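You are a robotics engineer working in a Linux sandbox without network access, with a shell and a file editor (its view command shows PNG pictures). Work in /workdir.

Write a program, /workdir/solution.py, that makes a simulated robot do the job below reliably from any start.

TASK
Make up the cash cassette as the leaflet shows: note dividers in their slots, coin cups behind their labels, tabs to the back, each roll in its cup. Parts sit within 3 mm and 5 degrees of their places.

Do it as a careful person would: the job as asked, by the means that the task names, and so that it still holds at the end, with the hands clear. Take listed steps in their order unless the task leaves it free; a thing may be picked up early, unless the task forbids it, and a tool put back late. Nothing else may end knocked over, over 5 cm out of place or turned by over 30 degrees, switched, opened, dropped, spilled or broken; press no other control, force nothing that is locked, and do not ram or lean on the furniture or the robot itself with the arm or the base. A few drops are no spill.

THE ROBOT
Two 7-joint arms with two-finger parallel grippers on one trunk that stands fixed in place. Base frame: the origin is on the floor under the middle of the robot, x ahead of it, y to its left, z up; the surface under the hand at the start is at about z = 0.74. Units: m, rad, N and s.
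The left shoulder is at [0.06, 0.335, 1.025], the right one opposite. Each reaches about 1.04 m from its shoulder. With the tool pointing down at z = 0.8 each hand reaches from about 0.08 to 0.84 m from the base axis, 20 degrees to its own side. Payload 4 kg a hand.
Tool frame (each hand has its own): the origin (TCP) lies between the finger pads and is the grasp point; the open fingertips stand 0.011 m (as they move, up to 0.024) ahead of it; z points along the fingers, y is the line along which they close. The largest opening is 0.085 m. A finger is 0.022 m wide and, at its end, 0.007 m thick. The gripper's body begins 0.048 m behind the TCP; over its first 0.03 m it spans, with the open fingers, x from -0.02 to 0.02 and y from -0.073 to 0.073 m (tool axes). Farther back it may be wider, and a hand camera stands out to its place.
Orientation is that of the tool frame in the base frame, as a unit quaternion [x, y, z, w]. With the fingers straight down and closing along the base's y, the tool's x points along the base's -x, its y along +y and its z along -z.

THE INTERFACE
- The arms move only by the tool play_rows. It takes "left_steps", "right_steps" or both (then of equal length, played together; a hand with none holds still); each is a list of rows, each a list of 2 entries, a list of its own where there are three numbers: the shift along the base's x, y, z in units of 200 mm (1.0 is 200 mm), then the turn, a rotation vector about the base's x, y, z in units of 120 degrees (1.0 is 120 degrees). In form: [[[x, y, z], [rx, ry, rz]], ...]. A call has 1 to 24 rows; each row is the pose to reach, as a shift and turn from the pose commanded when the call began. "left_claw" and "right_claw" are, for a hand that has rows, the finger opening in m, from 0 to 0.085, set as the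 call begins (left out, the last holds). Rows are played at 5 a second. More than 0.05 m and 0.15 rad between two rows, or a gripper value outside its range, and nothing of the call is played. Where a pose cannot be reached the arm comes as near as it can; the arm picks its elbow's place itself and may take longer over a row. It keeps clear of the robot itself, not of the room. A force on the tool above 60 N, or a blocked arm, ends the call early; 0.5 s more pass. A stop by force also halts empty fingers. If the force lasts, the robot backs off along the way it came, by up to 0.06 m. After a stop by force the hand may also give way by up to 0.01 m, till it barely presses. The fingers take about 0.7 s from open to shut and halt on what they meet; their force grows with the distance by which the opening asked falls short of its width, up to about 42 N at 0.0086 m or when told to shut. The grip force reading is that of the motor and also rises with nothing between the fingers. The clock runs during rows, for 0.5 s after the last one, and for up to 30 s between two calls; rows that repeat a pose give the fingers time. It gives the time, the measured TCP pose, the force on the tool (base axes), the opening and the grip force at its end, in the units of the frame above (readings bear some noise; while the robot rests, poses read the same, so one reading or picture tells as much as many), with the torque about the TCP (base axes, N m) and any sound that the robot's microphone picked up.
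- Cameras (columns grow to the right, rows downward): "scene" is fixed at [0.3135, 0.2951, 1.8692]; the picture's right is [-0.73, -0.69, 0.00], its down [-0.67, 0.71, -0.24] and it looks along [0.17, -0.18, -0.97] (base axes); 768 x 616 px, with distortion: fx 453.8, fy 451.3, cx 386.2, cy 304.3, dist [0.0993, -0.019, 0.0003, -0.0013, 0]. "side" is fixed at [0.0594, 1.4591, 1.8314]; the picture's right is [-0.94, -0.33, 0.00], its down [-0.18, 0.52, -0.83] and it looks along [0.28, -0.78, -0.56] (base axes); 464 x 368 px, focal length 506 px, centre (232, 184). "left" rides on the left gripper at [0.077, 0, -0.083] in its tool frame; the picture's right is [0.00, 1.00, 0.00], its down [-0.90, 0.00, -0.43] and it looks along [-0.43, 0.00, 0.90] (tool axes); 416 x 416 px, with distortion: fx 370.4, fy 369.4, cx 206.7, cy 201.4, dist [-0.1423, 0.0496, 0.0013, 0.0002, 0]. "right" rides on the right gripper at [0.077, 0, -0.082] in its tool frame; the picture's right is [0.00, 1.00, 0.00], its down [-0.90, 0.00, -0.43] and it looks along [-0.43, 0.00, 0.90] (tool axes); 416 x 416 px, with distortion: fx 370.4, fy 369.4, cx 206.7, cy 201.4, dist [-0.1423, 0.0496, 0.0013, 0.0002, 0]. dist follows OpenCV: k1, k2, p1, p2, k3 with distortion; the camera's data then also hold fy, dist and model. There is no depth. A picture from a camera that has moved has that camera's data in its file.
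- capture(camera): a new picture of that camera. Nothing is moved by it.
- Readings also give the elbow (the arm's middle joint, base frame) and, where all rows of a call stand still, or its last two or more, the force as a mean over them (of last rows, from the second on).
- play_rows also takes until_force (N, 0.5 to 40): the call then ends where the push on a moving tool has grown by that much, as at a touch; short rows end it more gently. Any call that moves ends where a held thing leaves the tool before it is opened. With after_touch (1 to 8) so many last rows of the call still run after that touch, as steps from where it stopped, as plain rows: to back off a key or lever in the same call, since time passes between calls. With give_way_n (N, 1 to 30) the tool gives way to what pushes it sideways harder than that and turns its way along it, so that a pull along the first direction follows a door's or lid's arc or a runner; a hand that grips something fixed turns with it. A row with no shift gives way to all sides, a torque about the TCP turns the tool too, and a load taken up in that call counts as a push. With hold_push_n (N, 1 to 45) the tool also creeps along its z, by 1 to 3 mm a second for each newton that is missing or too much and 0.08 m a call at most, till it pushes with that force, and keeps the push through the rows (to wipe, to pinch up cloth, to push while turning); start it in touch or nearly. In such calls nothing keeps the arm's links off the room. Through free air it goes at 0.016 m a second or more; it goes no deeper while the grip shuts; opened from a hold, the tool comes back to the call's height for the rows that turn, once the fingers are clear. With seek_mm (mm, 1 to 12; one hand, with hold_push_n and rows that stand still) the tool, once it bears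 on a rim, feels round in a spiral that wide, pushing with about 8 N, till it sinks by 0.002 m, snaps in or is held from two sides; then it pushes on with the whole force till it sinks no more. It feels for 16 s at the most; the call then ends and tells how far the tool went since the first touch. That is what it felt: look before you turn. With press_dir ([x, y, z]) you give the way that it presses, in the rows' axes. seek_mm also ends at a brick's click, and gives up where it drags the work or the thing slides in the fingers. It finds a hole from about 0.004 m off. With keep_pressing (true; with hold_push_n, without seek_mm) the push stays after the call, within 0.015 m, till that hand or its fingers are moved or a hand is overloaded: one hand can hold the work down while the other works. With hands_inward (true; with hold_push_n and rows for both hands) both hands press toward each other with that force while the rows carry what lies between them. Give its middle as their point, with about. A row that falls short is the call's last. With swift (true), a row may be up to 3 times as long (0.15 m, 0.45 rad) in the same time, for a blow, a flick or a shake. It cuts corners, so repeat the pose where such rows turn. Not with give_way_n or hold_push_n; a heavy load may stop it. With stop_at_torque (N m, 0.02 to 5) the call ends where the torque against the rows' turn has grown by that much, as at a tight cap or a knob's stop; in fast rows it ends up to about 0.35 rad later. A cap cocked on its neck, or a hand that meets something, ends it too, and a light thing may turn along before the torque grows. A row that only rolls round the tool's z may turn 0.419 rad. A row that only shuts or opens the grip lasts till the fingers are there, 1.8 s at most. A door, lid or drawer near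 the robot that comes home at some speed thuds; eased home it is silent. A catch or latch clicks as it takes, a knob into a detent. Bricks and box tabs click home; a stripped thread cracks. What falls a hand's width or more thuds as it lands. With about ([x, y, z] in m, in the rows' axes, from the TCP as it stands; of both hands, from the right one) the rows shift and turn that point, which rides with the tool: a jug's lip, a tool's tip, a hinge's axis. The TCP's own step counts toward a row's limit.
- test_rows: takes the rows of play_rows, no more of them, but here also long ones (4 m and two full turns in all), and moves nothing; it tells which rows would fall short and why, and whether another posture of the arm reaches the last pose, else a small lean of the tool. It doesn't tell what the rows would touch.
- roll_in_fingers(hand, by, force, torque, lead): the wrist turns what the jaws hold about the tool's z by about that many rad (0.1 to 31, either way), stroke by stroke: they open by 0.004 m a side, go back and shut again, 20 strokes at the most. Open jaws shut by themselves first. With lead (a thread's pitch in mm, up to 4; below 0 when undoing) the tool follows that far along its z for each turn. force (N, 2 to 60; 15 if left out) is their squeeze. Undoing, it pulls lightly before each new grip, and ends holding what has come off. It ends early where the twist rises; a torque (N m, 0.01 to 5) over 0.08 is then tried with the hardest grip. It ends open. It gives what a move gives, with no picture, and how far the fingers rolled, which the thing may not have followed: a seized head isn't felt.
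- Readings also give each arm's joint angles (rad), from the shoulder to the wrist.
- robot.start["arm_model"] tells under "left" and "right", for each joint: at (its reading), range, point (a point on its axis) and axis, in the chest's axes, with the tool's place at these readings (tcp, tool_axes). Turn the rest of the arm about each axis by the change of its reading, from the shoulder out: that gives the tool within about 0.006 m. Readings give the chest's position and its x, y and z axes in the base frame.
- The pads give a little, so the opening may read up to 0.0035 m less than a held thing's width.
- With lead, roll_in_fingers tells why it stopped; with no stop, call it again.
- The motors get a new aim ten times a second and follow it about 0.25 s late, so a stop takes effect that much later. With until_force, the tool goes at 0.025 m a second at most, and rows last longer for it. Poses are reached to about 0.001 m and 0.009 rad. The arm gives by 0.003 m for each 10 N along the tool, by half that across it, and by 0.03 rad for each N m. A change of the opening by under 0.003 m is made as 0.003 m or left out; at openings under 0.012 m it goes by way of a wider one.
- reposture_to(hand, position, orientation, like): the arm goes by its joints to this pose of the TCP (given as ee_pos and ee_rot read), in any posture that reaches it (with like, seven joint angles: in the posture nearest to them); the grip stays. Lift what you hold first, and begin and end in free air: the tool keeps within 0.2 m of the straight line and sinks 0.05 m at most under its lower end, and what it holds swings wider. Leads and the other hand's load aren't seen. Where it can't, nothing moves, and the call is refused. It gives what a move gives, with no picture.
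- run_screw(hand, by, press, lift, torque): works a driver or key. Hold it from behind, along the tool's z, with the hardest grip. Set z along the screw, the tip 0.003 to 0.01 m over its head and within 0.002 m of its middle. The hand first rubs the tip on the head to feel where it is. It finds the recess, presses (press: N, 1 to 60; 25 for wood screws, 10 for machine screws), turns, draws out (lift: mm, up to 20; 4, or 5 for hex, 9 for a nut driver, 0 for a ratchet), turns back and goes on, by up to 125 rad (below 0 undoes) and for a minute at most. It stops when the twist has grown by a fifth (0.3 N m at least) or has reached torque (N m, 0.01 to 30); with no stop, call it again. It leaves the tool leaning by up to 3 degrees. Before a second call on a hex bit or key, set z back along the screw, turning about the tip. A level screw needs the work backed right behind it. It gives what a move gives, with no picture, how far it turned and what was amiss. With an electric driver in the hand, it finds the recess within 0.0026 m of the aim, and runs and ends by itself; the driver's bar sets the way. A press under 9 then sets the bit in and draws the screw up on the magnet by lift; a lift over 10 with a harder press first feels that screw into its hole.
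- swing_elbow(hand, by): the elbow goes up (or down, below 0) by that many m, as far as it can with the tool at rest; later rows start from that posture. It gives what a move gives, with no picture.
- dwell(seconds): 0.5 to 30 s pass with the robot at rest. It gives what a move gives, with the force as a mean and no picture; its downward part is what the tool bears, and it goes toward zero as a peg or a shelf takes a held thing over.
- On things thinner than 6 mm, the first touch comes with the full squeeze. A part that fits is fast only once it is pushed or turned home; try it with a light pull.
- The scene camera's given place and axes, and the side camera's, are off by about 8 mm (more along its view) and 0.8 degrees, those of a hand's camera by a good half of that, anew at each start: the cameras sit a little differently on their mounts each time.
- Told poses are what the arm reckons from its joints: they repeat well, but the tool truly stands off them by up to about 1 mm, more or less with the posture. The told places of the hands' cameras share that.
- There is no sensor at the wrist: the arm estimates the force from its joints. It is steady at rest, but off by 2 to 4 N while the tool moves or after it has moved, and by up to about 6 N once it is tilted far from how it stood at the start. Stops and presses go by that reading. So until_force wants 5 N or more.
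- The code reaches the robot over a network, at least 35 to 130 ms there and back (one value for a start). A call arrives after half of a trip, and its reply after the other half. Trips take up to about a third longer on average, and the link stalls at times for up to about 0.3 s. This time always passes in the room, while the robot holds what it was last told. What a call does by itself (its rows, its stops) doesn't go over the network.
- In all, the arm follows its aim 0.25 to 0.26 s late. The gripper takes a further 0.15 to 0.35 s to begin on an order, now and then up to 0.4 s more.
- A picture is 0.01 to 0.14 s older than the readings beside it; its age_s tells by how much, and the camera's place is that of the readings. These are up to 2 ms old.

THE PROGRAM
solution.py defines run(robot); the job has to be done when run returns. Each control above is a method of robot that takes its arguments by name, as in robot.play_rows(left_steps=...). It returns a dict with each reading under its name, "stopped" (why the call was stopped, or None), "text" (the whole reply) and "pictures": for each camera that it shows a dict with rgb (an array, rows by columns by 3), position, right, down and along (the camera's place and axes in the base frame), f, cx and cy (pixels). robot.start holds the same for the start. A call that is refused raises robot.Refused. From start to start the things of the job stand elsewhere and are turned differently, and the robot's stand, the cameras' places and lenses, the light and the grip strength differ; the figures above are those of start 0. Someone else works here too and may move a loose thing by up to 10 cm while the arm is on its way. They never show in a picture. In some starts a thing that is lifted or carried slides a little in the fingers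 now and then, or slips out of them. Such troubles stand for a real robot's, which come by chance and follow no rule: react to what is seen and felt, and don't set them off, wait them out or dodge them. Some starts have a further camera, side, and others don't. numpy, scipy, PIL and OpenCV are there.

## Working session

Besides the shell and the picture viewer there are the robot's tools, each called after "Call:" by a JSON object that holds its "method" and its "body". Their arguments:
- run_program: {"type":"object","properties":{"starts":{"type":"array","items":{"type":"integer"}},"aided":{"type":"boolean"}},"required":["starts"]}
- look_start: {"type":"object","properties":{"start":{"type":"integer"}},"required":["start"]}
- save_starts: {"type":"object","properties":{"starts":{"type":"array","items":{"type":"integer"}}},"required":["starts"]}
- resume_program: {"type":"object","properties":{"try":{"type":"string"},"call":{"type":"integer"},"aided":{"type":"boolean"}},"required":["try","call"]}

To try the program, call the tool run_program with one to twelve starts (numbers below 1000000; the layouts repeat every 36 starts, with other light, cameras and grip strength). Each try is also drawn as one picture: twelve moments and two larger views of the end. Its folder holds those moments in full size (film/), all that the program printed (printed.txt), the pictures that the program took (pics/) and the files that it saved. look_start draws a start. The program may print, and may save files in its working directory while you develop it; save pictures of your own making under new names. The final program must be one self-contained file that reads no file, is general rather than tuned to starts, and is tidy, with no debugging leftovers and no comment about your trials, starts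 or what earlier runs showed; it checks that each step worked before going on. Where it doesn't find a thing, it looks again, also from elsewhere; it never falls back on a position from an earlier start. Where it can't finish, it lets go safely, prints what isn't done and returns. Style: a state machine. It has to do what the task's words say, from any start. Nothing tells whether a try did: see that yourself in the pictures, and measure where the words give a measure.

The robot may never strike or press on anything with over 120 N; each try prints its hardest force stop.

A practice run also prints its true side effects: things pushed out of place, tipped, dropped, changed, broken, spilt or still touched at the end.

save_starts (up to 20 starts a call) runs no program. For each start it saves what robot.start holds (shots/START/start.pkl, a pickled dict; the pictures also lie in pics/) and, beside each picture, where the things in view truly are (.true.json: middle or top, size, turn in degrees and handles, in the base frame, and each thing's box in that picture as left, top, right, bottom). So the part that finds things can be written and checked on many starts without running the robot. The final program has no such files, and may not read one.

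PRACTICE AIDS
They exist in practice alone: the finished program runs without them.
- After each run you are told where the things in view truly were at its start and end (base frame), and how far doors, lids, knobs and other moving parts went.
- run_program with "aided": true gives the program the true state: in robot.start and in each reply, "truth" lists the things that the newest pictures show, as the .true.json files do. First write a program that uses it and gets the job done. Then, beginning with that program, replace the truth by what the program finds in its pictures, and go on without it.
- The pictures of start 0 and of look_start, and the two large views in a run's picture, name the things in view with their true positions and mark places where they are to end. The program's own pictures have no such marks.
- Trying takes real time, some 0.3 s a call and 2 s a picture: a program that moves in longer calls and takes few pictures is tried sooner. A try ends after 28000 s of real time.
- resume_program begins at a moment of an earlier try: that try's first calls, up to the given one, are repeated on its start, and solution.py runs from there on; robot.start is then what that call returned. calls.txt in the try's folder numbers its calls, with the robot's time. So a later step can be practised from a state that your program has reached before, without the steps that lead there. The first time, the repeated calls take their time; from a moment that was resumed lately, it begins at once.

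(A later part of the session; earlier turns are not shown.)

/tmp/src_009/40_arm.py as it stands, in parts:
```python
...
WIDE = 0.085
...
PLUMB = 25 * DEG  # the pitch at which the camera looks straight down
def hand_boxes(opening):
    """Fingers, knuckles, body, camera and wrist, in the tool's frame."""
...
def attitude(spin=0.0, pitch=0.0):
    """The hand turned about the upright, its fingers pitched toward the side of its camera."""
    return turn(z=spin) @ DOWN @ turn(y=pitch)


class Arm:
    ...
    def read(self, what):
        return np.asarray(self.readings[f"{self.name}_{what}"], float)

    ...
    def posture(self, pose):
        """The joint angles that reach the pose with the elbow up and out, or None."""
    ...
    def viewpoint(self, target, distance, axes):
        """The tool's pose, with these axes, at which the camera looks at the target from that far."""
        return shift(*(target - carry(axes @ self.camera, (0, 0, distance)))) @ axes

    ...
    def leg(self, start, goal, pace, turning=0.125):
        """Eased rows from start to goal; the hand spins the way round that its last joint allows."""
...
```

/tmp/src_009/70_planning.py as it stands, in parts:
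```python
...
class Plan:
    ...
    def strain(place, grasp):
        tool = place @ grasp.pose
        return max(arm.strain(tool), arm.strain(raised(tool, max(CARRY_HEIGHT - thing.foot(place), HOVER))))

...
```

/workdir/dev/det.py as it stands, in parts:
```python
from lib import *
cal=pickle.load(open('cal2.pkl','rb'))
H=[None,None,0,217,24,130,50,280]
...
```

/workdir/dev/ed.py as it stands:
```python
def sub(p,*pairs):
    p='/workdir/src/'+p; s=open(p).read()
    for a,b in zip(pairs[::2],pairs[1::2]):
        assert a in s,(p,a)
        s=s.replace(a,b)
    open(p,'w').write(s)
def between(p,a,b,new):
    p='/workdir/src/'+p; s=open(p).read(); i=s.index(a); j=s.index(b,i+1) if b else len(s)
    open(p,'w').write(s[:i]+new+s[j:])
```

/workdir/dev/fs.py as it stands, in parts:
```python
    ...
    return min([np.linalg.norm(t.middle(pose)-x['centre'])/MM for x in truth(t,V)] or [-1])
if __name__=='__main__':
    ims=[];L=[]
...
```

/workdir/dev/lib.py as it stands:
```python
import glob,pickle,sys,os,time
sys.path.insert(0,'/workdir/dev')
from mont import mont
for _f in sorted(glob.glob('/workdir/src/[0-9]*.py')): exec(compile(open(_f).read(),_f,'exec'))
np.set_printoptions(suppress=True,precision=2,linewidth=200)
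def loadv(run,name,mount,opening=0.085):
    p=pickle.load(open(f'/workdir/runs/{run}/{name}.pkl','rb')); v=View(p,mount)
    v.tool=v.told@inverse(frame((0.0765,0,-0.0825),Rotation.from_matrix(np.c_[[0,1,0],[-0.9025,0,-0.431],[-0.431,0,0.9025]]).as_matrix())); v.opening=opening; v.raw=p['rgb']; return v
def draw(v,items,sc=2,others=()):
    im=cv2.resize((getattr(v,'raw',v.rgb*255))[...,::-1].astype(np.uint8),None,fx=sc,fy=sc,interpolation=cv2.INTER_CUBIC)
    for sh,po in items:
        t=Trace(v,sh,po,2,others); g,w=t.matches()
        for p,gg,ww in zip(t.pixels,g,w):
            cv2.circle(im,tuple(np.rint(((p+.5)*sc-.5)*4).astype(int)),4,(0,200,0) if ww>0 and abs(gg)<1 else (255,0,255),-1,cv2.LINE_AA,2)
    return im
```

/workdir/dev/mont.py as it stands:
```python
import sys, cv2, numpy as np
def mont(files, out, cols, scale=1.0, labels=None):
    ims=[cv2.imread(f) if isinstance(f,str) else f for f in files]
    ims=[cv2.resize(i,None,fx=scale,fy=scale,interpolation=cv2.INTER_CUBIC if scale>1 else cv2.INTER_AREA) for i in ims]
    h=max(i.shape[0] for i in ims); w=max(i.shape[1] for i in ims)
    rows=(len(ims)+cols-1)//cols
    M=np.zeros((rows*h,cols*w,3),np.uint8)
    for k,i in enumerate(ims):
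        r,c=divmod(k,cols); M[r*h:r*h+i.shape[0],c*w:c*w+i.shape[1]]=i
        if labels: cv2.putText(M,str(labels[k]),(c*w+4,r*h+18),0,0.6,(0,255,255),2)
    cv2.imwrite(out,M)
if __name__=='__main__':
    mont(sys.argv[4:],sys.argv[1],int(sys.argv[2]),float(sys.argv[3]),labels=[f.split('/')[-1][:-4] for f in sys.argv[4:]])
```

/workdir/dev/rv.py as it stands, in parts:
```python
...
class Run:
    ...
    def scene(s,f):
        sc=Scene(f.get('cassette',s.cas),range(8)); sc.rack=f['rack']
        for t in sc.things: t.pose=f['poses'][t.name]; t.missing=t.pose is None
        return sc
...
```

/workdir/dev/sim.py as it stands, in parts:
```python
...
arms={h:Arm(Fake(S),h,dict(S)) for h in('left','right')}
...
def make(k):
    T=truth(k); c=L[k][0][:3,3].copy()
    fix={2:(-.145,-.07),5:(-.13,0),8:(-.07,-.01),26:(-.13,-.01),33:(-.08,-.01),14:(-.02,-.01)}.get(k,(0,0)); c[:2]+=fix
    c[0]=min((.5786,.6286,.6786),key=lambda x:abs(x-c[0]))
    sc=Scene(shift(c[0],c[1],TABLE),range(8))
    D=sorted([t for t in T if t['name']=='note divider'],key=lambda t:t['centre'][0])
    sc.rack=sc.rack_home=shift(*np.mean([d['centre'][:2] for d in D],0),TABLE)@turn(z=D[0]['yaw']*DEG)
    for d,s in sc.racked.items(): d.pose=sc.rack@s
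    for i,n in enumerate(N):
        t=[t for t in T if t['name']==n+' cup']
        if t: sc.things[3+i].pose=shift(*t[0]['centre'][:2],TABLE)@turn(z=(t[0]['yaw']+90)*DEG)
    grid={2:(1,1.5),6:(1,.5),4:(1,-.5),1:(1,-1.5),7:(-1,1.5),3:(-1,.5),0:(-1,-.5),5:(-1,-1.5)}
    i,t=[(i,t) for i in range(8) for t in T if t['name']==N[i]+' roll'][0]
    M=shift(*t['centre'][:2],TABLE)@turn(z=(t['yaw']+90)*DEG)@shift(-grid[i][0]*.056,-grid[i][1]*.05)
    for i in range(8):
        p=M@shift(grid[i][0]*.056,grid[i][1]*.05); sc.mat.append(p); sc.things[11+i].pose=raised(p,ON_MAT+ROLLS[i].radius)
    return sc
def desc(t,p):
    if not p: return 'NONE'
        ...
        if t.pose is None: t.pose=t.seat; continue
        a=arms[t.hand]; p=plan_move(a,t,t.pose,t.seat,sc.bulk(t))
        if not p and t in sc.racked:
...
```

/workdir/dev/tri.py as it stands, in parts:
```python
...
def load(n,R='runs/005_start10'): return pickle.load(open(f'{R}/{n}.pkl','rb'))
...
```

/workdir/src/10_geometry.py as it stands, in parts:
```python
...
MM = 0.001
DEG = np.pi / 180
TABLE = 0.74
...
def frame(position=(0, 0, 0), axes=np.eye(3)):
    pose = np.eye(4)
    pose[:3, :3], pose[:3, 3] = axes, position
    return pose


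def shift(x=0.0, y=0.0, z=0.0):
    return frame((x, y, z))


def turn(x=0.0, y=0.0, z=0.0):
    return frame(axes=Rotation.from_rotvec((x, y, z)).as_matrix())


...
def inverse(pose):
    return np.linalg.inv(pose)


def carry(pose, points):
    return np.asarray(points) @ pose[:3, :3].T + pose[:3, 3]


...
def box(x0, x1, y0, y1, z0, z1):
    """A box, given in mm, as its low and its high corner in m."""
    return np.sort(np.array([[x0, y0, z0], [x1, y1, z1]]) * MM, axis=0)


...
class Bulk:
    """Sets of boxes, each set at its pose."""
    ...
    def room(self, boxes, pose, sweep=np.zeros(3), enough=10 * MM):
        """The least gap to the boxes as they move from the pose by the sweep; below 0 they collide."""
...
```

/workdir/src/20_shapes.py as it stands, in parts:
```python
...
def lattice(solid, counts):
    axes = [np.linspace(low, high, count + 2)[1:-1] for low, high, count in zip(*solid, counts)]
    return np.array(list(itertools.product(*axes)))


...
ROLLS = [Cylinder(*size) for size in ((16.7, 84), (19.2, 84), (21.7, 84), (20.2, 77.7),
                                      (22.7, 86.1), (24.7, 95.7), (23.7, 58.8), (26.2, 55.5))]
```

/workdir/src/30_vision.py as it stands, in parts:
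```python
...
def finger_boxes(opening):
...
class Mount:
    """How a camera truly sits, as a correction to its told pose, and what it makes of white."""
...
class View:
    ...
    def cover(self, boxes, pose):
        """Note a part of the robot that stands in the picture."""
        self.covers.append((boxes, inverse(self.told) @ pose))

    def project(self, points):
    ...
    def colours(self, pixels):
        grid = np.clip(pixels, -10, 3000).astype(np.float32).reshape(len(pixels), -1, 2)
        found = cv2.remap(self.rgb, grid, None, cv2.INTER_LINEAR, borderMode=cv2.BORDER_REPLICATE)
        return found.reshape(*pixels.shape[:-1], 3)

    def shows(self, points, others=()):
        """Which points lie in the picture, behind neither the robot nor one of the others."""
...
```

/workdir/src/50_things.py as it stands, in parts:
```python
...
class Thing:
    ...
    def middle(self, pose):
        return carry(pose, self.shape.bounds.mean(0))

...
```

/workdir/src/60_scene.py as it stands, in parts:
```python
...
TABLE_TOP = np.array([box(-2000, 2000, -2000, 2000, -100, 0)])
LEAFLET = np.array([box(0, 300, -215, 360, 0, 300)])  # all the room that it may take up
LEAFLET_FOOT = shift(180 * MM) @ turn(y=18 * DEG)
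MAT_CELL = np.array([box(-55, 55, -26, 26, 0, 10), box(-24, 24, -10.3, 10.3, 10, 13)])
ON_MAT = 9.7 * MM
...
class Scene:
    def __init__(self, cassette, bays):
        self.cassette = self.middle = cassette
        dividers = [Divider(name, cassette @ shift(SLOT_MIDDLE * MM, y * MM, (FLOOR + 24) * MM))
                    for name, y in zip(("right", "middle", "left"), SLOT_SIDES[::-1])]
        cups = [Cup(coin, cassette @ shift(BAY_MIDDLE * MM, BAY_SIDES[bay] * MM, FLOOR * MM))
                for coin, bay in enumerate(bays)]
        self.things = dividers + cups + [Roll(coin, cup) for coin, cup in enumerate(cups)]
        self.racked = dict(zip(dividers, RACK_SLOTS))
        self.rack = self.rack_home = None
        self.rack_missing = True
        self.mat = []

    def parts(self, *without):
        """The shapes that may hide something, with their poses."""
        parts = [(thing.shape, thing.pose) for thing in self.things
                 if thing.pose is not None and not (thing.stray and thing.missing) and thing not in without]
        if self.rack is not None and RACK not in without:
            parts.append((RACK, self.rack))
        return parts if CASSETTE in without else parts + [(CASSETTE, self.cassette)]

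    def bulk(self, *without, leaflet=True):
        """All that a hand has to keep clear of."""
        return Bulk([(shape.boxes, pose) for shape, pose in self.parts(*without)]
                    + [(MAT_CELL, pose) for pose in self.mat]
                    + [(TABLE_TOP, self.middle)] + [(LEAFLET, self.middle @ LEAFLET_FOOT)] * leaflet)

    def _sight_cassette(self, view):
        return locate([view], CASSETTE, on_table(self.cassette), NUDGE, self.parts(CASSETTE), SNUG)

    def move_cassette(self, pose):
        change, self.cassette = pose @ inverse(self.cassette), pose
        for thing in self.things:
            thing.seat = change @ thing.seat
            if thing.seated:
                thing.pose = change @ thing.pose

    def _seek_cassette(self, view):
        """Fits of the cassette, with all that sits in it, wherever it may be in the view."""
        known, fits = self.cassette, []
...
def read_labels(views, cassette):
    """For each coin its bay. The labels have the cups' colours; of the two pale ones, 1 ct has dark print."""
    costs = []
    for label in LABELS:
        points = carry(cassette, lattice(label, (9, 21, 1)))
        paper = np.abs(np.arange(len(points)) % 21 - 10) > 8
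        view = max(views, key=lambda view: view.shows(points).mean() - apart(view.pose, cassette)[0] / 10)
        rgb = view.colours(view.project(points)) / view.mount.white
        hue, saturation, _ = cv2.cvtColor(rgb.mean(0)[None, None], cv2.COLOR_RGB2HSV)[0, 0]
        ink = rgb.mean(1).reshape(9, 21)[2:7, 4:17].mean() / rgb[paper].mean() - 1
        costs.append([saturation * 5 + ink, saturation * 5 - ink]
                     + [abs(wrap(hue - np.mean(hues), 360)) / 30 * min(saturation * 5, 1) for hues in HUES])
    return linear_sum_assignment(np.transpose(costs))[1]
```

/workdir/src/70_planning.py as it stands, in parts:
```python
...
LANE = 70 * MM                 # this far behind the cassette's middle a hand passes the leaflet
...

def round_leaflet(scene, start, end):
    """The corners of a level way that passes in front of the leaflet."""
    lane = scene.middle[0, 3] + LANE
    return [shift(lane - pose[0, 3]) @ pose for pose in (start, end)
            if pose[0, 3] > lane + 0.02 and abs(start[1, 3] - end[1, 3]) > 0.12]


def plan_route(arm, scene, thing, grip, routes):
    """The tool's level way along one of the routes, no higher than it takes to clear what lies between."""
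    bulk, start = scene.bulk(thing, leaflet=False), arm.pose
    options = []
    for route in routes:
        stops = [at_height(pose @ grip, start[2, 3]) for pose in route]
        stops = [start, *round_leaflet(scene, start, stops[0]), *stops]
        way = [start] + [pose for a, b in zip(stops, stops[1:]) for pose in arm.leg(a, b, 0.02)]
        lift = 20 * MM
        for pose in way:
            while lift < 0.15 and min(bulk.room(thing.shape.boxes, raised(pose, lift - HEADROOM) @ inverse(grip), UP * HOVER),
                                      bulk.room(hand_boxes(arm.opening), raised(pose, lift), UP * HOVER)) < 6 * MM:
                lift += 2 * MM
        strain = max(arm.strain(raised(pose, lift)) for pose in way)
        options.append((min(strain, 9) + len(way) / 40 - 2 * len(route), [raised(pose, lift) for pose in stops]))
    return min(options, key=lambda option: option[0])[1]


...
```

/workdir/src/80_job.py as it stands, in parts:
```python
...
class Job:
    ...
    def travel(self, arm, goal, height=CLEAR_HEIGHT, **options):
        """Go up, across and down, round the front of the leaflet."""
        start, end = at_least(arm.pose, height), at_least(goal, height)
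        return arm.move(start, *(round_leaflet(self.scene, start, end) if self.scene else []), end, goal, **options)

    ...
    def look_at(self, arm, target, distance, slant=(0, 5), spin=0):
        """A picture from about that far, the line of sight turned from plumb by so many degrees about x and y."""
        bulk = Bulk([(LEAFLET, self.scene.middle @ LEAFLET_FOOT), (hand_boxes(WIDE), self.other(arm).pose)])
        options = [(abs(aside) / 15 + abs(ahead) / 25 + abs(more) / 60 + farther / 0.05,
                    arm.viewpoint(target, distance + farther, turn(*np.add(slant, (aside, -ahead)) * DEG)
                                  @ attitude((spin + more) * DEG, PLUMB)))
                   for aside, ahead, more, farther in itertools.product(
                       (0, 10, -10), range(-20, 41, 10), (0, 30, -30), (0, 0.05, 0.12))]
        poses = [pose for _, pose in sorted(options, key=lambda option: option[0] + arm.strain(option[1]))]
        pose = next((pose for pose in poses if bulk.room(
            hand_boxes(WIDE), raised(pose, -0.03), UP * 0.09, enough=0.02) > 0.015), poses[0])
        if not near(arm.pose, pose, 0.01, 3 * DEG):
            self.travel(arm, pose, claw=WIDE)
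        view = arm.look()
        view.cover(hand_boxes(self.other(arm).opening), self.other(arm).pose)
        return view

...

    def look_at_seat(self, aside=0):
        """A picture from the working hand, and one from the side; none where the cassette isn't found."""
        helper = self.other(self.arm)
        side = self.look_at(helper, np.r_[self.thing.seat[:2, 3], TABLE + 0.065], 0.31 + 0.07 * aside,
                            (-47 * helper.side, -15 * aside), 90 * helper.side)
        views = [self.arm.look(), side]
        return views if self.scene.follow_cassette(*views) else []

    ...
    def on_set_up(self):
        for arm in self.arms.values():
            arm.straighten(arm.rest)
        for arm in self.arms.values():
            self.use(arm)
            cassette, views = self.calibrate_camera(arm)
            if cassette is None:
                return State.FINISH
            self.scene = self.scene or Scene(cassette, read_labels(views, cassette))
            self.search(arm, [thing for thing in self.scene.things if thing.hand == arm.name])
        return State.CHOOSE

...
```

View /workdir/start0/pics/000_scene.png

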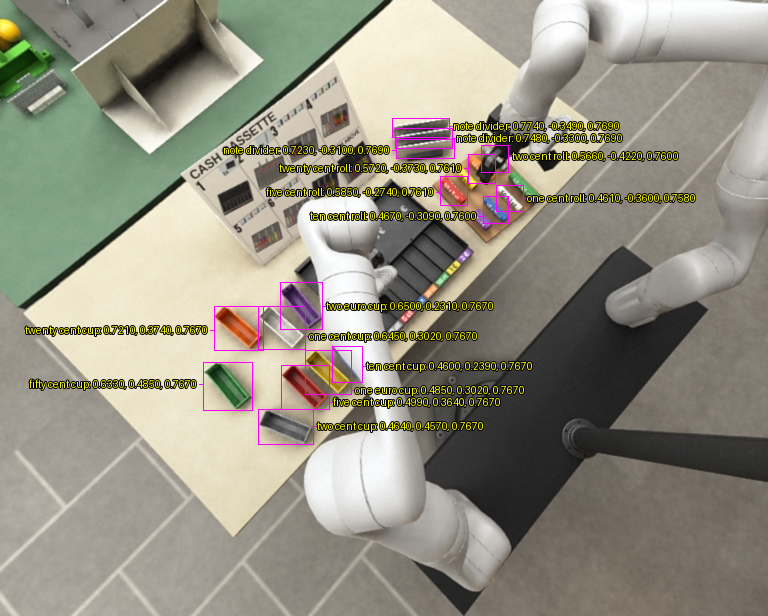

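```bash
cd /workdir && ls runs; ls runs/004_start10/pics | head -50; python3 dev/mont.py view/a.png 4 1 runs/004_start10/pics/{002,004,007,009,012,019,021}_left.png; cat shots/4/pics/*scene.true.json | head -c 1500
```

```text
003_start10
004_start10
005_start10
006_start10
006_start19
006_start22
006_start23
006_start31
006_start35
006_start7
006_start9
007_start1
007_start10
008_start1
008_start2
008_start7
009_start0
009_start11
009_start12
009_start14
009_start16
009_start3
009_start5
009_start6
009_start8
010_start1
010_start13
010_start15
010_start17
010_start18
010_start2
010_start20
010_start21
010_start22
010_start4
010_start7
010_start9
000_left.json
000_left.png
000_right.json
000_right.png
000_scene.json
000_scene.png
000_side.json
000_side.png
002_left.json
002_left.png
004_left.json
004_left.png
007_left.json
007_left.png
009_left.json
009_left.png
012_left.json
012_left.png
014_left.json
014_left.png
016_left.json
016_left.png
019_left.json
019_left.png
021_left.json
021_left.png
024_left.json
024_left.png
026_right.json
026_right.png
028_right.json
028_right.png
031_right.json
031_right.png
033_right.json
033_right.png
035_right.json
035_right.png
036_scene.json
036_scene.png
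{"time_s": 0.0, "things": [{"name": "note divider", "centre": [0.725, -0.199, 0.769], "size": [0.155, 0.003, 0.048], "yaw": -76.0, "tilt": 0, "foot_top_z": [0.745, 0.793], "box": [219, 443, 288, 516]}, {"name": "note divider", "centre": [0.756, -0.191, 0.769], "size": [0.155, 0.003, 0.048], "yaw": -76.0, "tilt": 0, "foot_top_z": [0.745, 0.793], "box": [233, 455, 301, 529]}, {"name": "note divider", "centre": [0.787, -0.183, 0.769], "size": [0.155, 0.003, 0.048], "yaw": -76.0, "tilt": 0, "foot_top_z": [0.745, 0.793], "box": [246, 468, 313, 543]}, {"name": "one cent cup", "centre": [0.617, 0.399, 0.767], "size": [0.04, 0.11, 0.054], "yaw": -89.0, "tilt": 0, "foot_top_z": [0.74, 0.794], "box": [468, 219, 522, 280]}, {"name": "two cent cup", "centre": [0.498, 0.569, 0.767], "size": [0.04, 0.11, 0.054], "yaw": -88.0, "tilt": 0, "foot_top_z": [0.74, 0.794], "box": [504, 123, 561, 185]}, {"name": "five cent cup", "centre": [0.475, 0.478, 0.767], "size": [0.04, 0.11, 0.054], "yaw": -70.0, "tilt": 0, "foot_top_z": [0.74, 0.794], "box": [463, 164, 518, 196]}, {"name": "ten cent cup", "centre": [0.461, 0.331, 0.767], "size": [0.04, 0.11, 0.054], "yaw": -86.0, "tilt": 0, "foot_top_z": [0.74, 0.794], "box": [393, 175, 446, 233]}, {"name": "twenty cent cup", "centre": [0.719, 0.468, 0.767], "size": [0.04, 0.11, 0.054], "yaw": -76.0, "tilt": 0, "foot_top_z": [0.74, 0.794], "box": [525, 245, 591, 302]}, {"name": "fifty cent cup", "centre": [0.687, 0.548, 0.767], "size": [0.04, 0.11, 0.054], 
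```

View /workdir/view/a.png

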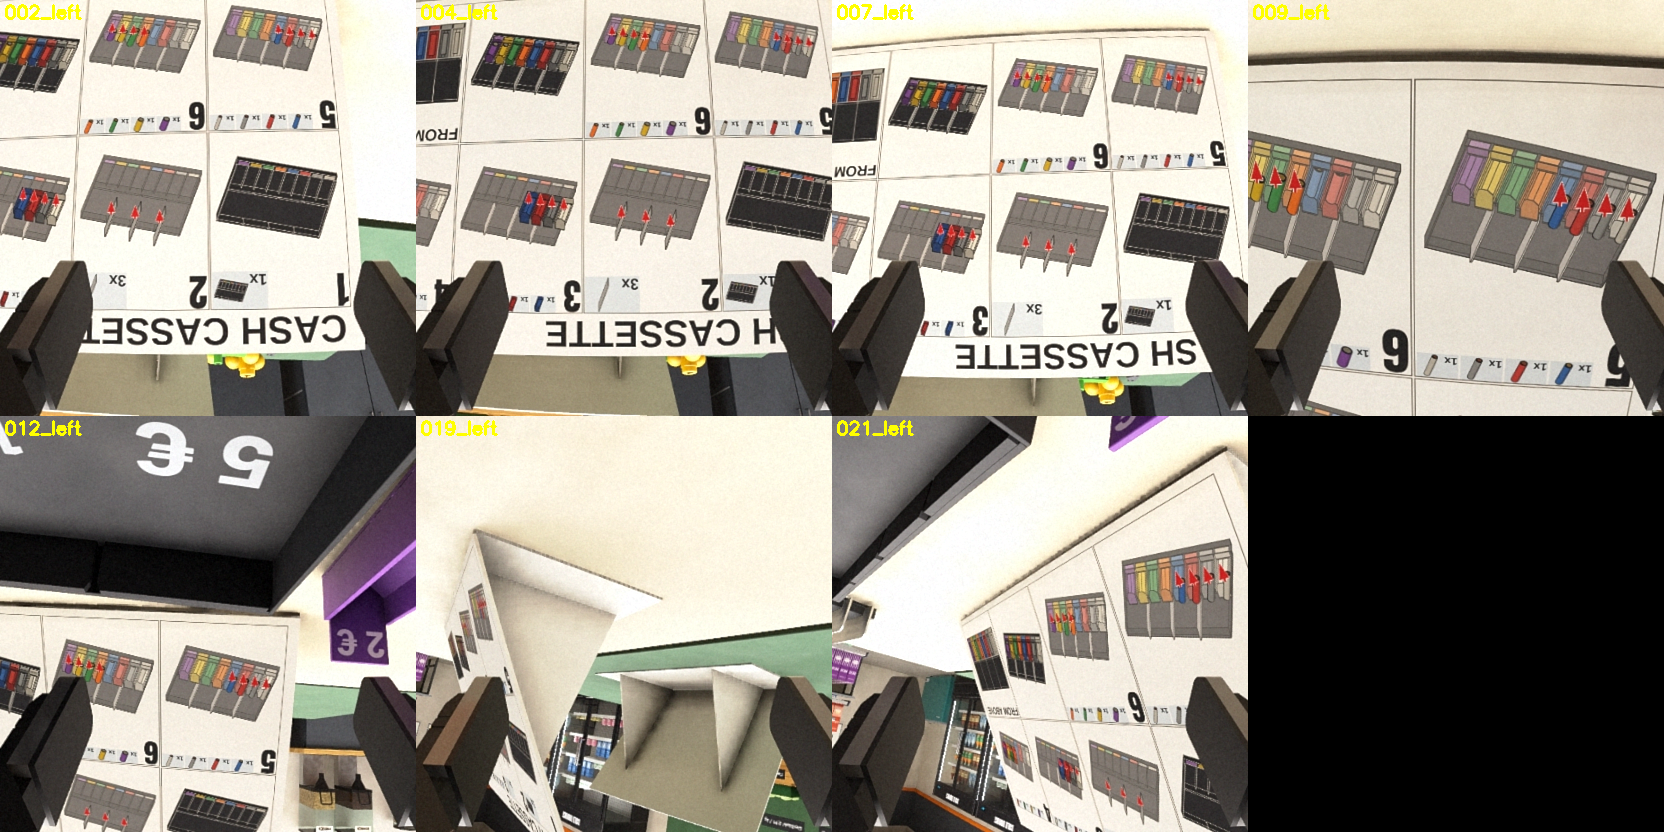

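```bash
cd /workdir/dev && cat cal.py; ls ../runs/004_start10; cat ../runs/004_start10/pics/002_left.json; grep -h "cal " ../runs/00[567]_start10/log.txt | head
```

```text
from lib import *
out={};ims=[]
for s in [10,22,19,31,7,35,9,23]:
    run=f'006_start{s}'; c=pickle.load(open(f'/workdir/runs/{run}/c.pkl','rb'))
    for h in('left','right'):
        t=time.time();m=Mount(); V=[loadv(run,f'{h}_c{k}',m) for k in range(6)]
        p=locate(V[:1],CASSETTE,shift(c[0],c[1],TABLE),np.array([.05,.05,0,0,0,3*DEG])).pose
        F=[locate([v],CASSETTE,p,np.array([.025,.025,.008,0,0,1.5*DEG]),slack=FREE) for v in V]
        P,e=calibrate(V,[f.pose for f in F])
        F2=[refine([v],CASSETTE,P,FREE) for v in V]; P,e=calibrate(V,[f.pose for f in F2])
        F3=[refine([v],CASSETTE,P,FLAT) for v in V]
        print(s,h,np.array([f.quality for f in F]),'rms%.2f'%e,P[:2,3]*1000,'%.2f'%(heading(P)/DEG),untwist(m.error)/[MM,MM,MM,DEG,DEG,DEG],np.array([apart(f.pose,P)[0]*1000 for f in F3]),'%.1fs'%(time.time()-t))
        out[s,h]=(m.error,P)
        if s==22 and h=='left': mont([draw(v,[(CASSETTE,P)],1.5) for v in V],'/workdir/view/a.png',3)
pickle.dump(out,open('/workdir/dev/cal.pkl','wb'))
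calls.txt
cas0.pkl
cas0.png
cas1.pkl
cas1.png
cas2.pkl
cas2.png
cas3.pkl
cas3.png
cup0.pkl
cup0.png
cup1.pkl
cup1.png
cup2.pkl
cup2.png
cup3.pkl
cup3.png
div0.pkl
div0.png
div1.pkl
div1.png
div2.pkl
div2.png
film
film.png
leaf0.pkl
leaf0.png
leaf1.pkl
leaf1.png
pics
printed.txt
roll0.pkl
roll0.png
roll1.pkl
roll1.png
scene.pkl
scene.png
solution.py
{"position": [0.7114, 0.1552, 1.0804], "right": [-0.1767, 0.9842, 0.0031], "down": [0.6281, 0.1104, 0.7703], "along": [0.7578, 0.1381, -0.6377], "f": 370.4, "cx": 206.7, "cy": 201.4, "fy": 369.4, "dist": [-0.1423, 0.0496, 0.0013, 0.0002, 0], "model": "radial", "age_s": 0.053}   cal left [578.6  48.8  -0.2] [-3.5  2.1  1.  -0.4 -0.6  0.3] [103. 100. 100.] [0 1 2 3 4 5 6 7]
   cal right [578.2  49.8   0.1] [-0.  -1.   4.8 -0.2 -0.1  0.3] [99. 96. 95.] [0 1 2 3 4 5 6 7]
```

```bash
cd /workdir/dev && cat > t.py <<'E'
from lib import *
import json
from scipy.optimize import minimize
C=pickle.load(open('cal2.pkl','rb')); m=Mount(); m.error=C[10,'left'][0]; print(C[10,'left'][1][:3,3])
def lv(n):
    p=json.load(open(f'/workdir/runs/004_start10/pics/{n}_left.json')); p['rgb']=cv2.imread(f'/workdir/runs/004_start10/pics/{n}_left.png')[...,::-1]
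    v=View(p,m,np.eye(4),.085); v.covers=[]; tool=v.told@inverse(frame((0.0765,0,-0.0825),Rotation.from_matrix(np.c_[[0,1,0],[-0.9025,0,-0.431],[-0.431,0,0.9025]]).as_matrix())); v.cover(finger_boxes(.085),tool); v.raw=p['rgb']; return v
V=[lv(n) for n in('002','004','007','012','021','019')]
def pose(p): return shift(p[0],p[3] if len(p)>3 else .12,TABLE)@turn(z=p[1])@turn(y=p[2])
def grid(s):
    y,z=np.meshgrid(np.arange(.26,-.26,-s),np.arange(.34,-.03,-s)); return np.stack([0*y,y,z],-1)
G=grid(.004)
def rect(v,p,G):
    P=carry(pose(p),G); return v.colours(v.project(P)),v.shows(P.reshape(-1,3)).reshape(G.shape[:2])
core=(np.abs(G[...,1])<.19)&(G[...,2]>.02)&(G[...,2]<.27)
def cost(p):
    R=[rect(v,p,G) for v in V[:4]]; c=0
    for (a,ma),(b,mb) in itertools.combinations(R,2):
        k=ma&mb&core
        if k.sum()>100: c-=np.corrcoef(a[k].mean(1),b[k].mean(1))[0,1]
    return c
if __name__=='__main__':
    best=min(((cost(p),p) for p in itertools.product(np.arange(.76,.86,.01),np.array([5,8,11])*DEG,np.array([14,18,22,26])*DEG)))
    r=minimize(cost,best[1],method='Nelder-Mead'); print(r.fun,r.x[0],r.x[1:]/DEG)
    G1=grid(.0006); ims=[]
    R=[rect(v,r.x,G1) for v in V[:5]]
    for sel in ([0,1,2,3],[4]):
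        im=sum(R[i][0]*R[i][1][...,None] for i in sel)/np.maximum(sum(R[i][1] for i in sel),1)[...,None]; im=np.ascontiguousarray((im*255).astype(np.uint8)[...,::-1])
        for y in range(-250,251,50): cv2.putText(im,'|%d'%y,(int((.26-y*MM)/.0006)-1,12),0,.4,(0,0,255))
        for z in range(0,331,50): cv2.putText(im,'_%d'%z,(0,int((.34-z*MM)/.0006)),0,.4,(0,0,255))
        ims.append(im)
    mont(ims,'/workdir/view/a.png',2)
E
python3 t.py; cp t.py leaf.py
```

```text
[0.58 0.05 0.74]
-5.59977954311065 0.8312191958270942 [11.57 30.43]
```

View /workdir/view/a.png

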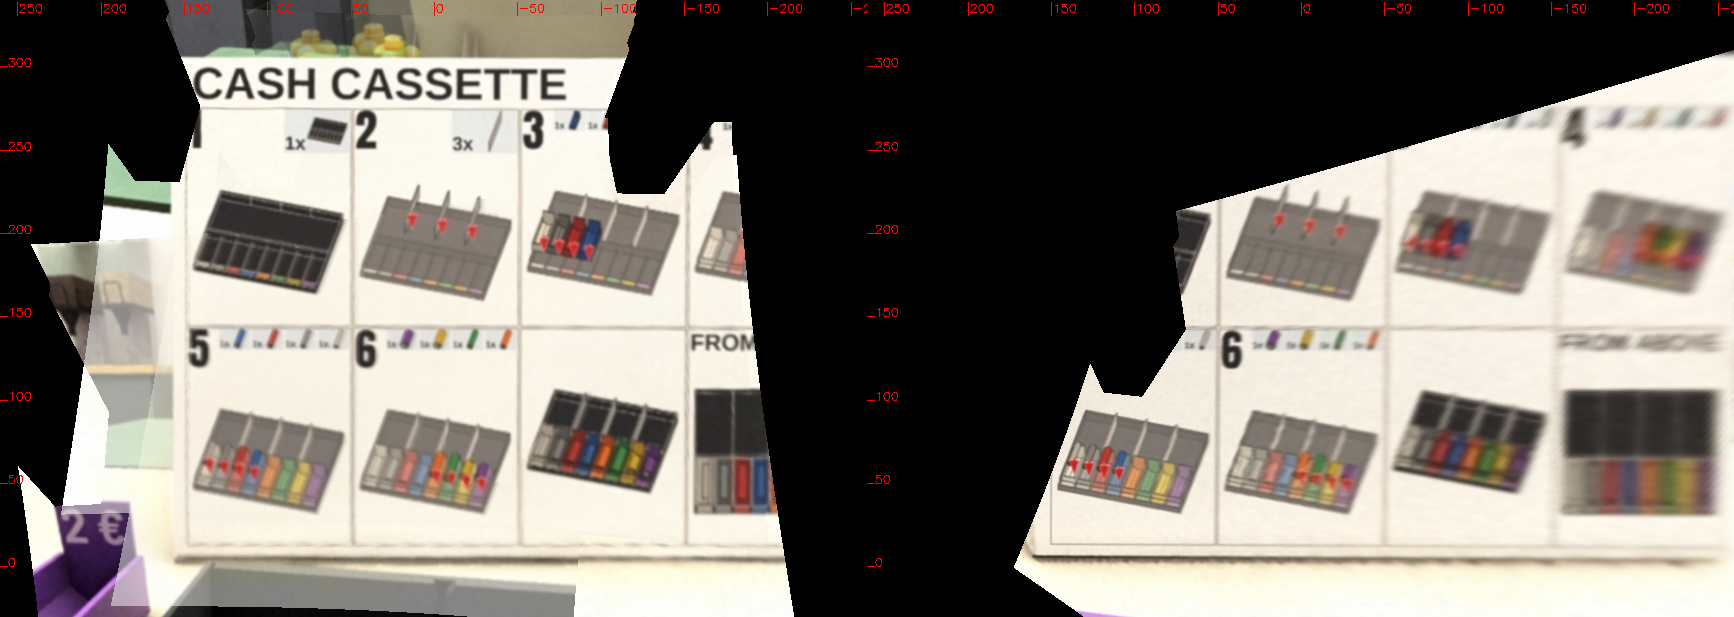

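```bash
cd /workdir/dev && sed -i 's/p=plan_move(a,t,t.pose,t.seat,sc.bulk(t))/p=plan_move(a,t,t.pose,t.grasps(),sc.bulk(t))/' sim.py && cat > t.py <<'E'
from sim import *
from scipy.optimize import minimize
dark=np.vstack([lattice(box(0,0,y-42,y+42,z-22,z+22),(1,5,3)) for y in(-150,-50,50,150) for z in(68,192)])
white=np.vstack([lattice(box(0,0,-215,215,z-4,z+4),(1,30,1)) for z in(16,118,150,240)]+[lattice(box(0,0,y,y,20,260),(1,1,16)) for y in(-205,-100,0,100,205)])
pts=np.vstack([dark,white]); sg=np.r_[-np.ones(len(dark)),np.ones(len(white))]
ims=[]
for k in range(36):
    S=pickle.load(open(f'/workdir/shots/{k}/start.pkl','rb')); sc=make(k); c=sc.middle
    v=View(S['pictures']['scene'],Mount(),shift(z=9),.08); g=v.rgb.min(2)[None]
    po=lambda p:c@shift(p[0],p[1])@turn(z=p[2])@turn(y=p[3] if len(p)>3 else 30*DEG)
    def cost(p):
        b=np.minimum(v.colours(v.project(carry(po(p),pts))).min(1),1); return -np.corrcoef(b,sg)[0,1]
    best=min((cost(p),p) for p in itertools.product(np.arange(.2,.36,.012),np.arange(-.25,.25,.012),np.arange(-24,25,4)*DEG))
    r=minimize(cost,[*best[1],30*DEG],method='Nelder-Mead')
    print(k,'cas %.3f %.3f'%tuple(c[:2,3]),'ncc%.2f'%-r.fun,np.rint(r.x/[MM,MM,DEG,DEG]),'abs',po(r.x)[:2,3],'rack',np.rint(carry(inverse(c),sc.rack[:3,3])[:2]/MM))
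E
python3 t.py
```

```text
0 cas 0.579 0.013 ncc0.90 [225.  18.  -3.  24.] abs [0.8  0.03] rack [ 170. -342.]
1 cas 0.679 -0.002 ncc0.95 [234.  91. -11.  29.] abs [0.91 0.09] rack [ 206. -309.]
2 cas 0.579 -0.138 ncc0.96 [191. 178.   4.  30.] abs [0.77 0.04] rack [ 104. -272.]
3 cas 0.629 -0.050 ncc0.95 [271. -92.  15.  32.] abs [ 0.9  -0.14] rack [ 147. -288.]
4 cas 0.579 0.098 ncc0.96 [247.  87.   8.  28.] abs [0.83 0.19] rack [ 177. -289.]
5 cas 0.579 -0.013 ncc0.49 [331.  61.   0.  30.] abs [0.91 0.05] rack [ 117. -304.]
6 cas 0.579 0.056 ncc0.96 [282. 105.  -4.  29.] abs [0.86 0.16] rack [ 141. -309.]
7 cas 0.579 -0.016 ncc0.96 [252.  93. -20.  28.] abs [0.83 0.08] rack [ 210. -313.]
8 cas 0.579 0.026 ncc0.73 [204. 185. -10.  29.] abs [0.78 0.21] rack [ 115. -320.]
9 cas 0.679 0.131 ncc0.95 [245. -68.   7.  32.] abs [0.92 0.06] rack [ 135. -388.]
10 cas 0.579 0.033 ncc0.94 [269.  15.  12.  30.] abs [0.85 0.05] rack [ 163. -308.]
11 cas 0.629 -0.026 ncc0.96 [269. -63. -12.  28.] abs [ 0.9  -0.09] rack [ 132. -362.]
12 cas 0.579 0.081 ncc0.95 [290.  85.  -4.  27.] abs [0.87 0.17] rack [ 218. -308.]
13 cas 0.629 0.013 ncc0.95 [269.   2.  20.  32.] abs [0.9  0.01] rack [ 186. -312.]
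14 cas 0.579 -0.011 ncc0.96 [208.  35.  14.  29.] abs [0.79 0.02] rack [ 145. -299.]
15 cas 0.579 -0.017 ncc0.95 [241.  63.  -8.  29.] abs [0.82 0.05] rack [ 165. -296.]
16 cas 0.579 -0.008 ncc0.96 [275.  40. -12.  27.] abs [0.85 0.03] rack [ 161. -295.]
17 cas 0.679 -0.022 ncc0.96 [287. 123.   3.  26.] abs [0.97 0.1 ] rack [ 160. -284.]
18 cas 0.579 0.107 ncc0.96 [257.  26.  18.  29.] abs [0.84 0.13] rack [ 187. -309.]
19 cas 0.579 -0.083 ncc0.96 [253. -37.  -0.  28.] abs [ 0.83 -0.12] rack [ 162. -334.]
20 cas 0.579 0.061 ncc0.95 [252.  90. -11.  31.] abs [0.83 0.15] rack [ 208. -325.]
21 cas 0.579 -0.055 ncc0.95 [264. -73. -16.  28.] abs [ 0.84 -0.13] rack [ 141. -360.]
22 cas 0.679 0.046 ncc0.95 [221.  49.   3.  26.] abs [0.9 0.1] rack [ 236. -310.]
23 cas 0.679 0.019 ncc0.96 [205. -31.   3.  26.] abs [ 0.88 -0.01] rack [ 173. -361.]
24 cas 0.579 0.011 ncc0.95 [203.  72.   4.  30.] abs [0.78 0.08] rack [ 229. -332.]
25 cas 0.629 -0.055 ncc0.95 [194. 104.  -5.  30.] abs [0.82 0.05] rack [ 179. -348.]
26 cas 0.579 0.007 ncc0.76 [203. 239.  -8.  28.] abs [0.78 0.25] rack [ 133. -334.]
27 cas 0.579 0.003 ncc0.96 [266.  89.  -8.  27.] abs [0.85 0.09] rack [ 153. -294.]
28 cas 0.579 -0.041 ncc0.58 [ 192. -178.    4.   31.] abs [ 0.77 -0.22] rack [ 241. -320.]
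29 cas 0.629 0.051 ncc0.95 [250.  40.  -4.  28.] abs [0.88 0.09] rack [ 158. -287.]
30 cas 0.679 -0.056 ncc0.96 [237.  35.   7.  26.] abs [ 0.92 -0.02] rack [ 185. -344.]
31 cas 0.629 -0.043 ncc0.96 [268. -65.  -4.  29.] abs [ 0.9  -0.11] rack [ 152. -343.]
32 cas 0.579 -0.055 ncc0.73 [247.  69.   0.  24.] abs [0.83 0.01] rack [ 148. -285.]
33 cas 0.579 -0.003 ncc0.59 [240.  29.  -4.  24.] abs [0.82 0.03] rack [  88. -305.]
34 cas 0.629 0.036 ncc0.94 [207.  16.  -7.  27.] abs [0.84 0.05] rack [ 160. -330.]
35 cas 0.679 -0.053 ncc0.96 [258.  22.   9.  28.] abs [ 0.94 -0.03] rack [ 163. -311.]
```

```bash
cd /workdir/dev && cp -r ../src /tmp/src_010 && cat > t.py <<'E'
from ed import *
sub('20_shapes.py','''(22.7, 86.1), (24.7, 95.7), (23.7, 58.8), (26.2, 55.5))]
''','''(22.7, 86.1), (24.7, 95.7), (23.7, 58.8), (26.2, 55.5))]

# The leaflet leans back on a stand. Its z runs up the sheet; it shows eight dark drawings on white paper.
LEAFLET = np.array([box(-6, 170, -216, 216, 0, 311)])
LEAFLET_LEAN = 30 * DEG
DRAWINGS = np.vstack([lattice(box(0, 0, y - 52, y + 52, z - 26, z + 26), (1, 5, 3))
                      for y in (-150, -50, 50, 150) for z in (68, 192)])
PAPER = np.vstack([lattice(box(0, 0, -215, 215, z, z), (1, 30, 1)) for z in (20, 114, 152, 238)]
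                  + [lattice(box(0, 0, y, y, 20, 260), (1, 1, 16)) for y in (-205, -100, 0, 100, 205)])
''')
sub('60_scene.py','''LEAFLET = np.array([box(0, 300, -215, 360, 0, 300)])  # all the room that it may take up
LEAFLET_FOOT = shift(180 * MM) @ turn(y=18 * DEG)
''','',
'''        self.mat = []
''','''        self.mat = []
        self.leaflet = LEAFLET * (2, 1.5, 1), self._leaflet_at(0.17, 0, 0)  # till it is found, all the room it may take

    def _leaflet_at(self, ahead, aside, angle):
        return self.middle @ shift(ahead, aside) @ turn(z=angle) @ turn(y=LEAFLET_LEAN)

    def find_leaflet(self, views):
        """Find it by its pattern of dark drawings; True where that is clear."""
        pattern = np.vstack([DRAWINGS, PAPER])
        is_paper = np.arange(len(pattern)) >= len(DRAWINGS)

        def mismatch(place, coarse=False):
            points, total = carry(self._leaflet_at(*place), pattern), 0
            for view in views:
                pixels = view.project(points)
                seen = ((pixels > 0) & (pixels < view.size)).all(1) if coarse else view.shows(points)
                if seen.mean() > 0.4:
                    total -= np.corrcoef(view.colours(pixels[seen]).min(1), is_paper[seen])[0, 1]
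            return np.nan_to_num(total) / len(views)

        places = itertools.product(np.arange(0.17, 0.36, 0.015), np.arange(-0.24, 0.25, 0.015), np.arange(-30, 31, 6) * DEG)
        rough = min(places, key=lambda place: mismatch(place, True))
        best = minimize(mismatch, rough, method="Nelder-Mead",
                        options={"initial_simplex": rough + np.eye(4, 3) * (0.01, 0.01, 3 * DEG)})
        if best.fun < -0.85:
            self.leaflet = LEAFLET, self._leaflet_at(*best.x)
        return best.fun < -0.85
''',
'''[(LEAFLET, self.middle @ LEAFLET_FOOT)] * leaflet''','''[self.leaflet] * leaflet''')
sub('10_geometry.py','linear_sum_assignment','linear_sum_assignment, minimize')
sub('80_job.py','Bulk([(LEAFLET, self.scene.middle @ LEAFLET_FOOT), ','Bulk([self.scene.leaflet, ',
'''            self.scene = self.scene or Scene(cassette, read_labels(views, cassette))
''','''            if not self.scene:
                self.scene = Scene(cassette, read_labels(views, cassette))
                self.look_for_leaflet(arm)
''',
'''    def look_at_seat(self''','''    def look_for_leaflet(self, arm):
        for sides, slant in (((0.1, -0.02), 45), ((0.2, 0.1), 35), ((-0.02, -0.14), 35)):
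            if self.scene.find_leaflet([self.look_at(arm, carry(self.scene.middle, (0.34, y, 0.17)), 0.52, (0, -slant))
                                        for y in sides]):
                return

    def look_at_seat(self''',
'round_leaflet(self.scene, start, end)','round_leaflet(arm, self.scene, start, end)')
between('70_planning.py','def round_leaflet','def plan_route','''def round_leaflet(arm, scene, start, end):
    """The corners of a level way that passes in front of the leaflet."""
    lane, leaflet = scene.middle[0, 3] + LANE, Bulk([scene.leaflet])
    if abs(start[1, 3] - end[1, 3]) < 0.12 and all(
            leaflet.room(hand_boxes(WIDE), pose) > 5 * MM for pose in arm.leg(start, end, 0.02)):
        return []
    return [shift(lane - pose[0, 3]) @ pose for pose in (start, end) if pose[0, 3] > lane + 0.02]


''')
sub('70_planning.py','round_leaflet(scene, start, stops[0])','round_leaflet(arm, scene, start, stops[0])')
E
python3 t.py; grep -n "slant" ../src/80_job.py; python3 - <<'E'
import sys; sys.path.insert(0,'/workdir/dev')
from sim import *
a=arms['left']
for sl in (45,-45):
  for cx in (.579,.679):
    p=a.viewpoint(np.array([cx+.34,0.0,.91]),.52,turn(0,sl*DEG)@attitude(0,PLUMB)); print(sl,p[:3,3],(p@a.camera)[:3,3],a.strain(p),a.posture(p))
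E
```

```text
72:    def look_at(self, arm, target, distance, slant=(0, 5), spin=0):
76:                    arm.viewpoint(target, distance + farther, turn(*np.add(slant, (aside, -ahead)) * DEG)
93:        self.views = [self.look_at(self.arm, np.r_[spot[:2], TABLE + 0.025], distance, slant)
94:                      for slant in ((-21, 12), (0, -20), (21, 12))]
129:        for sides, slant in (((0.1, -0.02), 45), ((0.2, 0.1), 35), ((-0.02, -0.14), 35)):
130:            if self.scene.find_leaflet([self.look_at(arm, carry(self.scene.middle, (0.34, y, 0.17)), 0.52, (0, -slant))
45 [ 1.19 -0.    1.22] [ 1.29 -0.    1.27] inf None
45 [ 1.29 -0.    1.22] [ 1.39 -0.    1.27] inf None
-45 [ 0.61 -0.    1.18] [ 0.55 -0.    1.28] 0.8765124973152815 [ 0.15  0.55 -1.18  1.7   1.8   1.36 -1.83]
-45 [ 0.71 -0.    1.18] [ 0.65 -0.    1.28] 0.793181054845334 [ 0.18  0.64 -1.    1.46  1.84  1.16 -1.69]
```

```bash
cd /workdir/dev && python3 - <<'E'
s=open('sim.py').read()
s=s.replace("    return sc\n","""    sc.leaflet=LEAFLET,sc._leaflet_at(*np.array(LF[k])*(MM,MM,DEG))
    return sc
LF={0:(225,18,-3),1:(234,91,-11),2:(191,178,4),3:(271,-92,15),4:(247,87,8),5:(250,61,0),6:(282,105,-4),7:(252,93,-20),8:(204,85,-10),9:(245,-68,7),10:(263,19,12),11:(269,-63,-12),12:(290,85,-4),13:(269,2,20),14:(208,35,14),15:(241,63,-8),16:(275,40,-12),17:(287,123,3),18:(257,26,18),19:(253,-37,0),20:(252,90,-11),21:(264,-73,-16),22:(221,49,3),23:(205,-31,3),24:(203,72,4),25:(194,104,-5),26:(203,139,-8),27:(266,89,-8),28:(192,22,4),29:(250,40,-4),30:(237,35,7),31:(268,-65,-4),32:(247,69,0),33:(240,29,-4),34:(207,16,-7),35:(258,22,9)}
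""",1)
open('sim.py','w').write(s)
E
nproc; seq 0 35 | OMP_NUM_THREADS=1 xargs -P4 -n9 python3 sim.py | sort -n
```

```text
2
0 6s
1 PULL 44/30 PUSH 1.3>0.0 11s
2 5ctroll:NONE 1euroro:NONE 2euroro:NONE 4s
3 PULL 10/5 5s
4 PULL 20/10 PUSH 0.5>0.0 6s
5 5s
6 5s
7 5s
8 4s
9 PULL 20/30 1ctroll:0,0/p-40/s174>180/12.2 PUSH 1.1>None 8s
10 5s
11 PULL 15/5 5s
12 PULL 10/10 5s
13 leftnot:-30,0/p40/s67>0/3.9 5s
14 5s
15 PULL 10/5 6s
16 5s
17 PULL 10/5 4s
18 5s
19 5s
20 PULL 20/10 PUSH 0.5>0.0 7s
21 5s
22 PULL 49/40 PUSH 1.7>0.0 14s
23 PULL 30/20 PUSH 0.9>0.0 7s
24 5s
25 PULL 10/10 4s
26 2s
27 5s
28 5s
29 PULL 10/0 5s
30 PULL 30/35 PUSH 1.3>0.1 12s
31 PULL 20/5 5s
32 5s
33 5s
34 5s
35 PULL 10/10 4s
```

```bash
cd /workdir && X='anchor' W=125 dev/lg 010_start4 'RIGHT NOTE' '1 CT CUP' | head -70
```

```text
RIGHT NOTE DIVIDER try 1 #35 t92
 rack v18 False [755.6 -190.9 -75.9] ['err[-0.5 0.3 0.] yaw0 tilt0']
 plan>GRASP #37 r w3 tip[0 0 -4] z[0. 0. -1.] cost0.1
 fingers 0: w 2.7 f 35 F [-1.6 -3.3 -0.9]
 carry>ALIGN #43 F[-0.5 -0.6 0.3] w2.7 TWISTED [0.5 1.1 -0.1 0.7 0.1 1.3 -0.6]
 fit v21 q0.95 s0.77 tint0.62 d [0.6 -0.9 -0.5 -0.3 0. -0.1] err[0.2 0.3 -0.2] yaw0 tilt0
 fit v23 q0.96 s0.78 tint0.62 d [-0.6 -0.3 0.6 -0.5 0.2 0.] err[-0.5 0. 0.6] yaw0 tilt4
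 lower>CHECK #55 F[0.2 -1.9 -0.3] w18.0 TWISTED [0.5 1.1 -0.1 0.7 0.1 1.4 -0.6]
 fit v25 q0.98 s0.98 tint0.54 d [0.1 0.3 0.3 -0.2 0. -0.] err[0.5 -0.2 0.6] yaw0 tilt0
 check>CHOOSE #57 off 0.4 mm 0.2 deg
MIDDLE NOTE DIVIDER try 1 #57 t134
 rack v26 False [755.7 -190.5 -76.] ['err[-0.3 0.5 0.] yaw-0 tilt0']
 plan>GRASP #60 r w3 tip[0 0 -2] z[0.1 0. -1.] cost1.9
 fingers 0: w 2.7 f 35 F [0.8 -1.7 0.]
 fingers 0: w 0.0 f 30 F [-0.6 -1.1 -1.4]
 DROP
 carry>SET_DOWN #68 F[-0.6 -1.1 -1.4] w0.0 TWISTED [0.3 1.2 0.2 0.2 -0.1 1.7 -1.5]
 set_down>CHOOSE #70 
MIDDLE NOTE DIVIDER try 2 #70 t160
 survey v28 middle note divider stray [174. -297. 29.] up[0. 0.2 1.] q0.88 err[-1.9 -5.8 0.]
 hunt>PLAN #76 cpu10.4 
 plan>CHOOSE #76 
LEFT NOTE DIVIDER try 1 #76 t168
 rack v31 False [755.6 -190.7 -76.] ['err[-0.4 0.1 0.] yaw0 tilt0']
 plan>PULL_RACK #78 
 pull_rack>PLAN #78 
 plan>CHOOSE #78 
MIDDLE NOTE DIVIDER try 3 #78 t181
 survey v32 middle note divider stray [172. -289. 29.] up[-0. 0.1 1.] q0.90 err[-3.4 2.8 0.3]
 hunt>PLAN #84 cpu10.3 
 plan>CHOOSE #84 
MIDDLE NOTE DIVIDER try 4 #84 t189
 survey v35 middle note divider stray [172. -290. 28.] up[0. 0.1 1.] q0.89 err[-3.3 1.2 -0.5]
 hunt>PLAN #90 cpu10.2 
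 plan>CHOOSE #90 
LEFT NOTE DIVIDER try 2 #90 t208
 rack v38 False [755.7 -190.8 -76.] ['err[-0.2 -0.1 0.] yaw0 tilt0']
 plan>CHOOSE #92 
MIDDLE NOTE DIVIDER try 5 #92 t221
 survey v39 middle note divider stray [172. -290. 29.] up[-0. 0.1 1.] q0.90 err[-3.4 1.7 0.]
 hunt>PLAN #98 
 plan>CHOOSE #98 cpu1.0 
LEFT NOTE DIVIDER try 3 #98 t228
 rack v42 False [755.8 -190.8 -75.9] ['err[-0.2 -0. 0.] yaw0 tilt0']
 plan>CHOOSE #100 
MIDDLE NOTE DIVIDER try 6 #100 t232
 survey v43 middle note divider stray [176. -291. 29.] up[-0. 0. 1.] q0.96 err[0.3 0.1 -0.1]
 hunt>PLAN #106 cpu10.9 
 plan>GRASP #106 r w3 tip[0 0 -1] z[0.3 0. -1.] cost1.8
 fingers 0: w 2.7 f 35 F [-2.4 -3.1 1.7]
 carry>ALIGN #113 F[-1.9 -5.2 -2.4] w2.7
 fit v48 q0.92 s0.76 tint0.72 d [-0.1 0.1 0.1 -0.8 0. -0.] err[-0. 0.2 0.1] yaw0 tilt0
 fit v50 q0.96 s0.77 tint0.62 d [0.2 0.3 -0.5 0.4 -0. 0.] err[-0.5 -0.2 -0.3] yaw0 tilt4
 lower>CHECK #125 F[-0.6 -1.7 0.4] w16.0
 fit v52 q0.98 s0.66 tint0.55 d [0.2 0.3 0.1 -0.2 0.2 -0.] err[0.4 -0.3 0.5] yaw0 tilt0
 check>CHOOSE #127 off 0.4 mm 0.3 deg
LEFT NOTE DIVIDER try 4 #127 t290
 rack v53 False [755. -190.8 -76.] ['err[0.1 -0. 0.] yaw-0 tilt0']
 plan>CHOOSE #130 
LEFT NOTE DIVIDER try 5 #130 t298
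 rack v54 False [754.9 -191. -76.] ['err[-0.1 -0.3 0.] yaw-0 tilt0']
 plan>CHOOSE #131 
LEFT NOTE DIVIDER try 6 #131 t298
 rack v55 False [754.9 -190.9 -76.] ['err[-0.1 -0.2 0.] yaw-0 tilt0']
 plan>CHOOSE #132 
LEFT NOTE DIVIDER try 7 #132 t298
 rack v56 False [754.9 -190.9 -76.] ['err[-0.1 -0.2 -0.] yaw-0 tilt0']
 plan>CHOOSE #133 
LEFT NOTE DIVIDER try 8 #133 t298
 rack v57 False [754.9 -191. -76.] ['err[-0.1 -0.2 -0.] yaw-0 tilt0']
```

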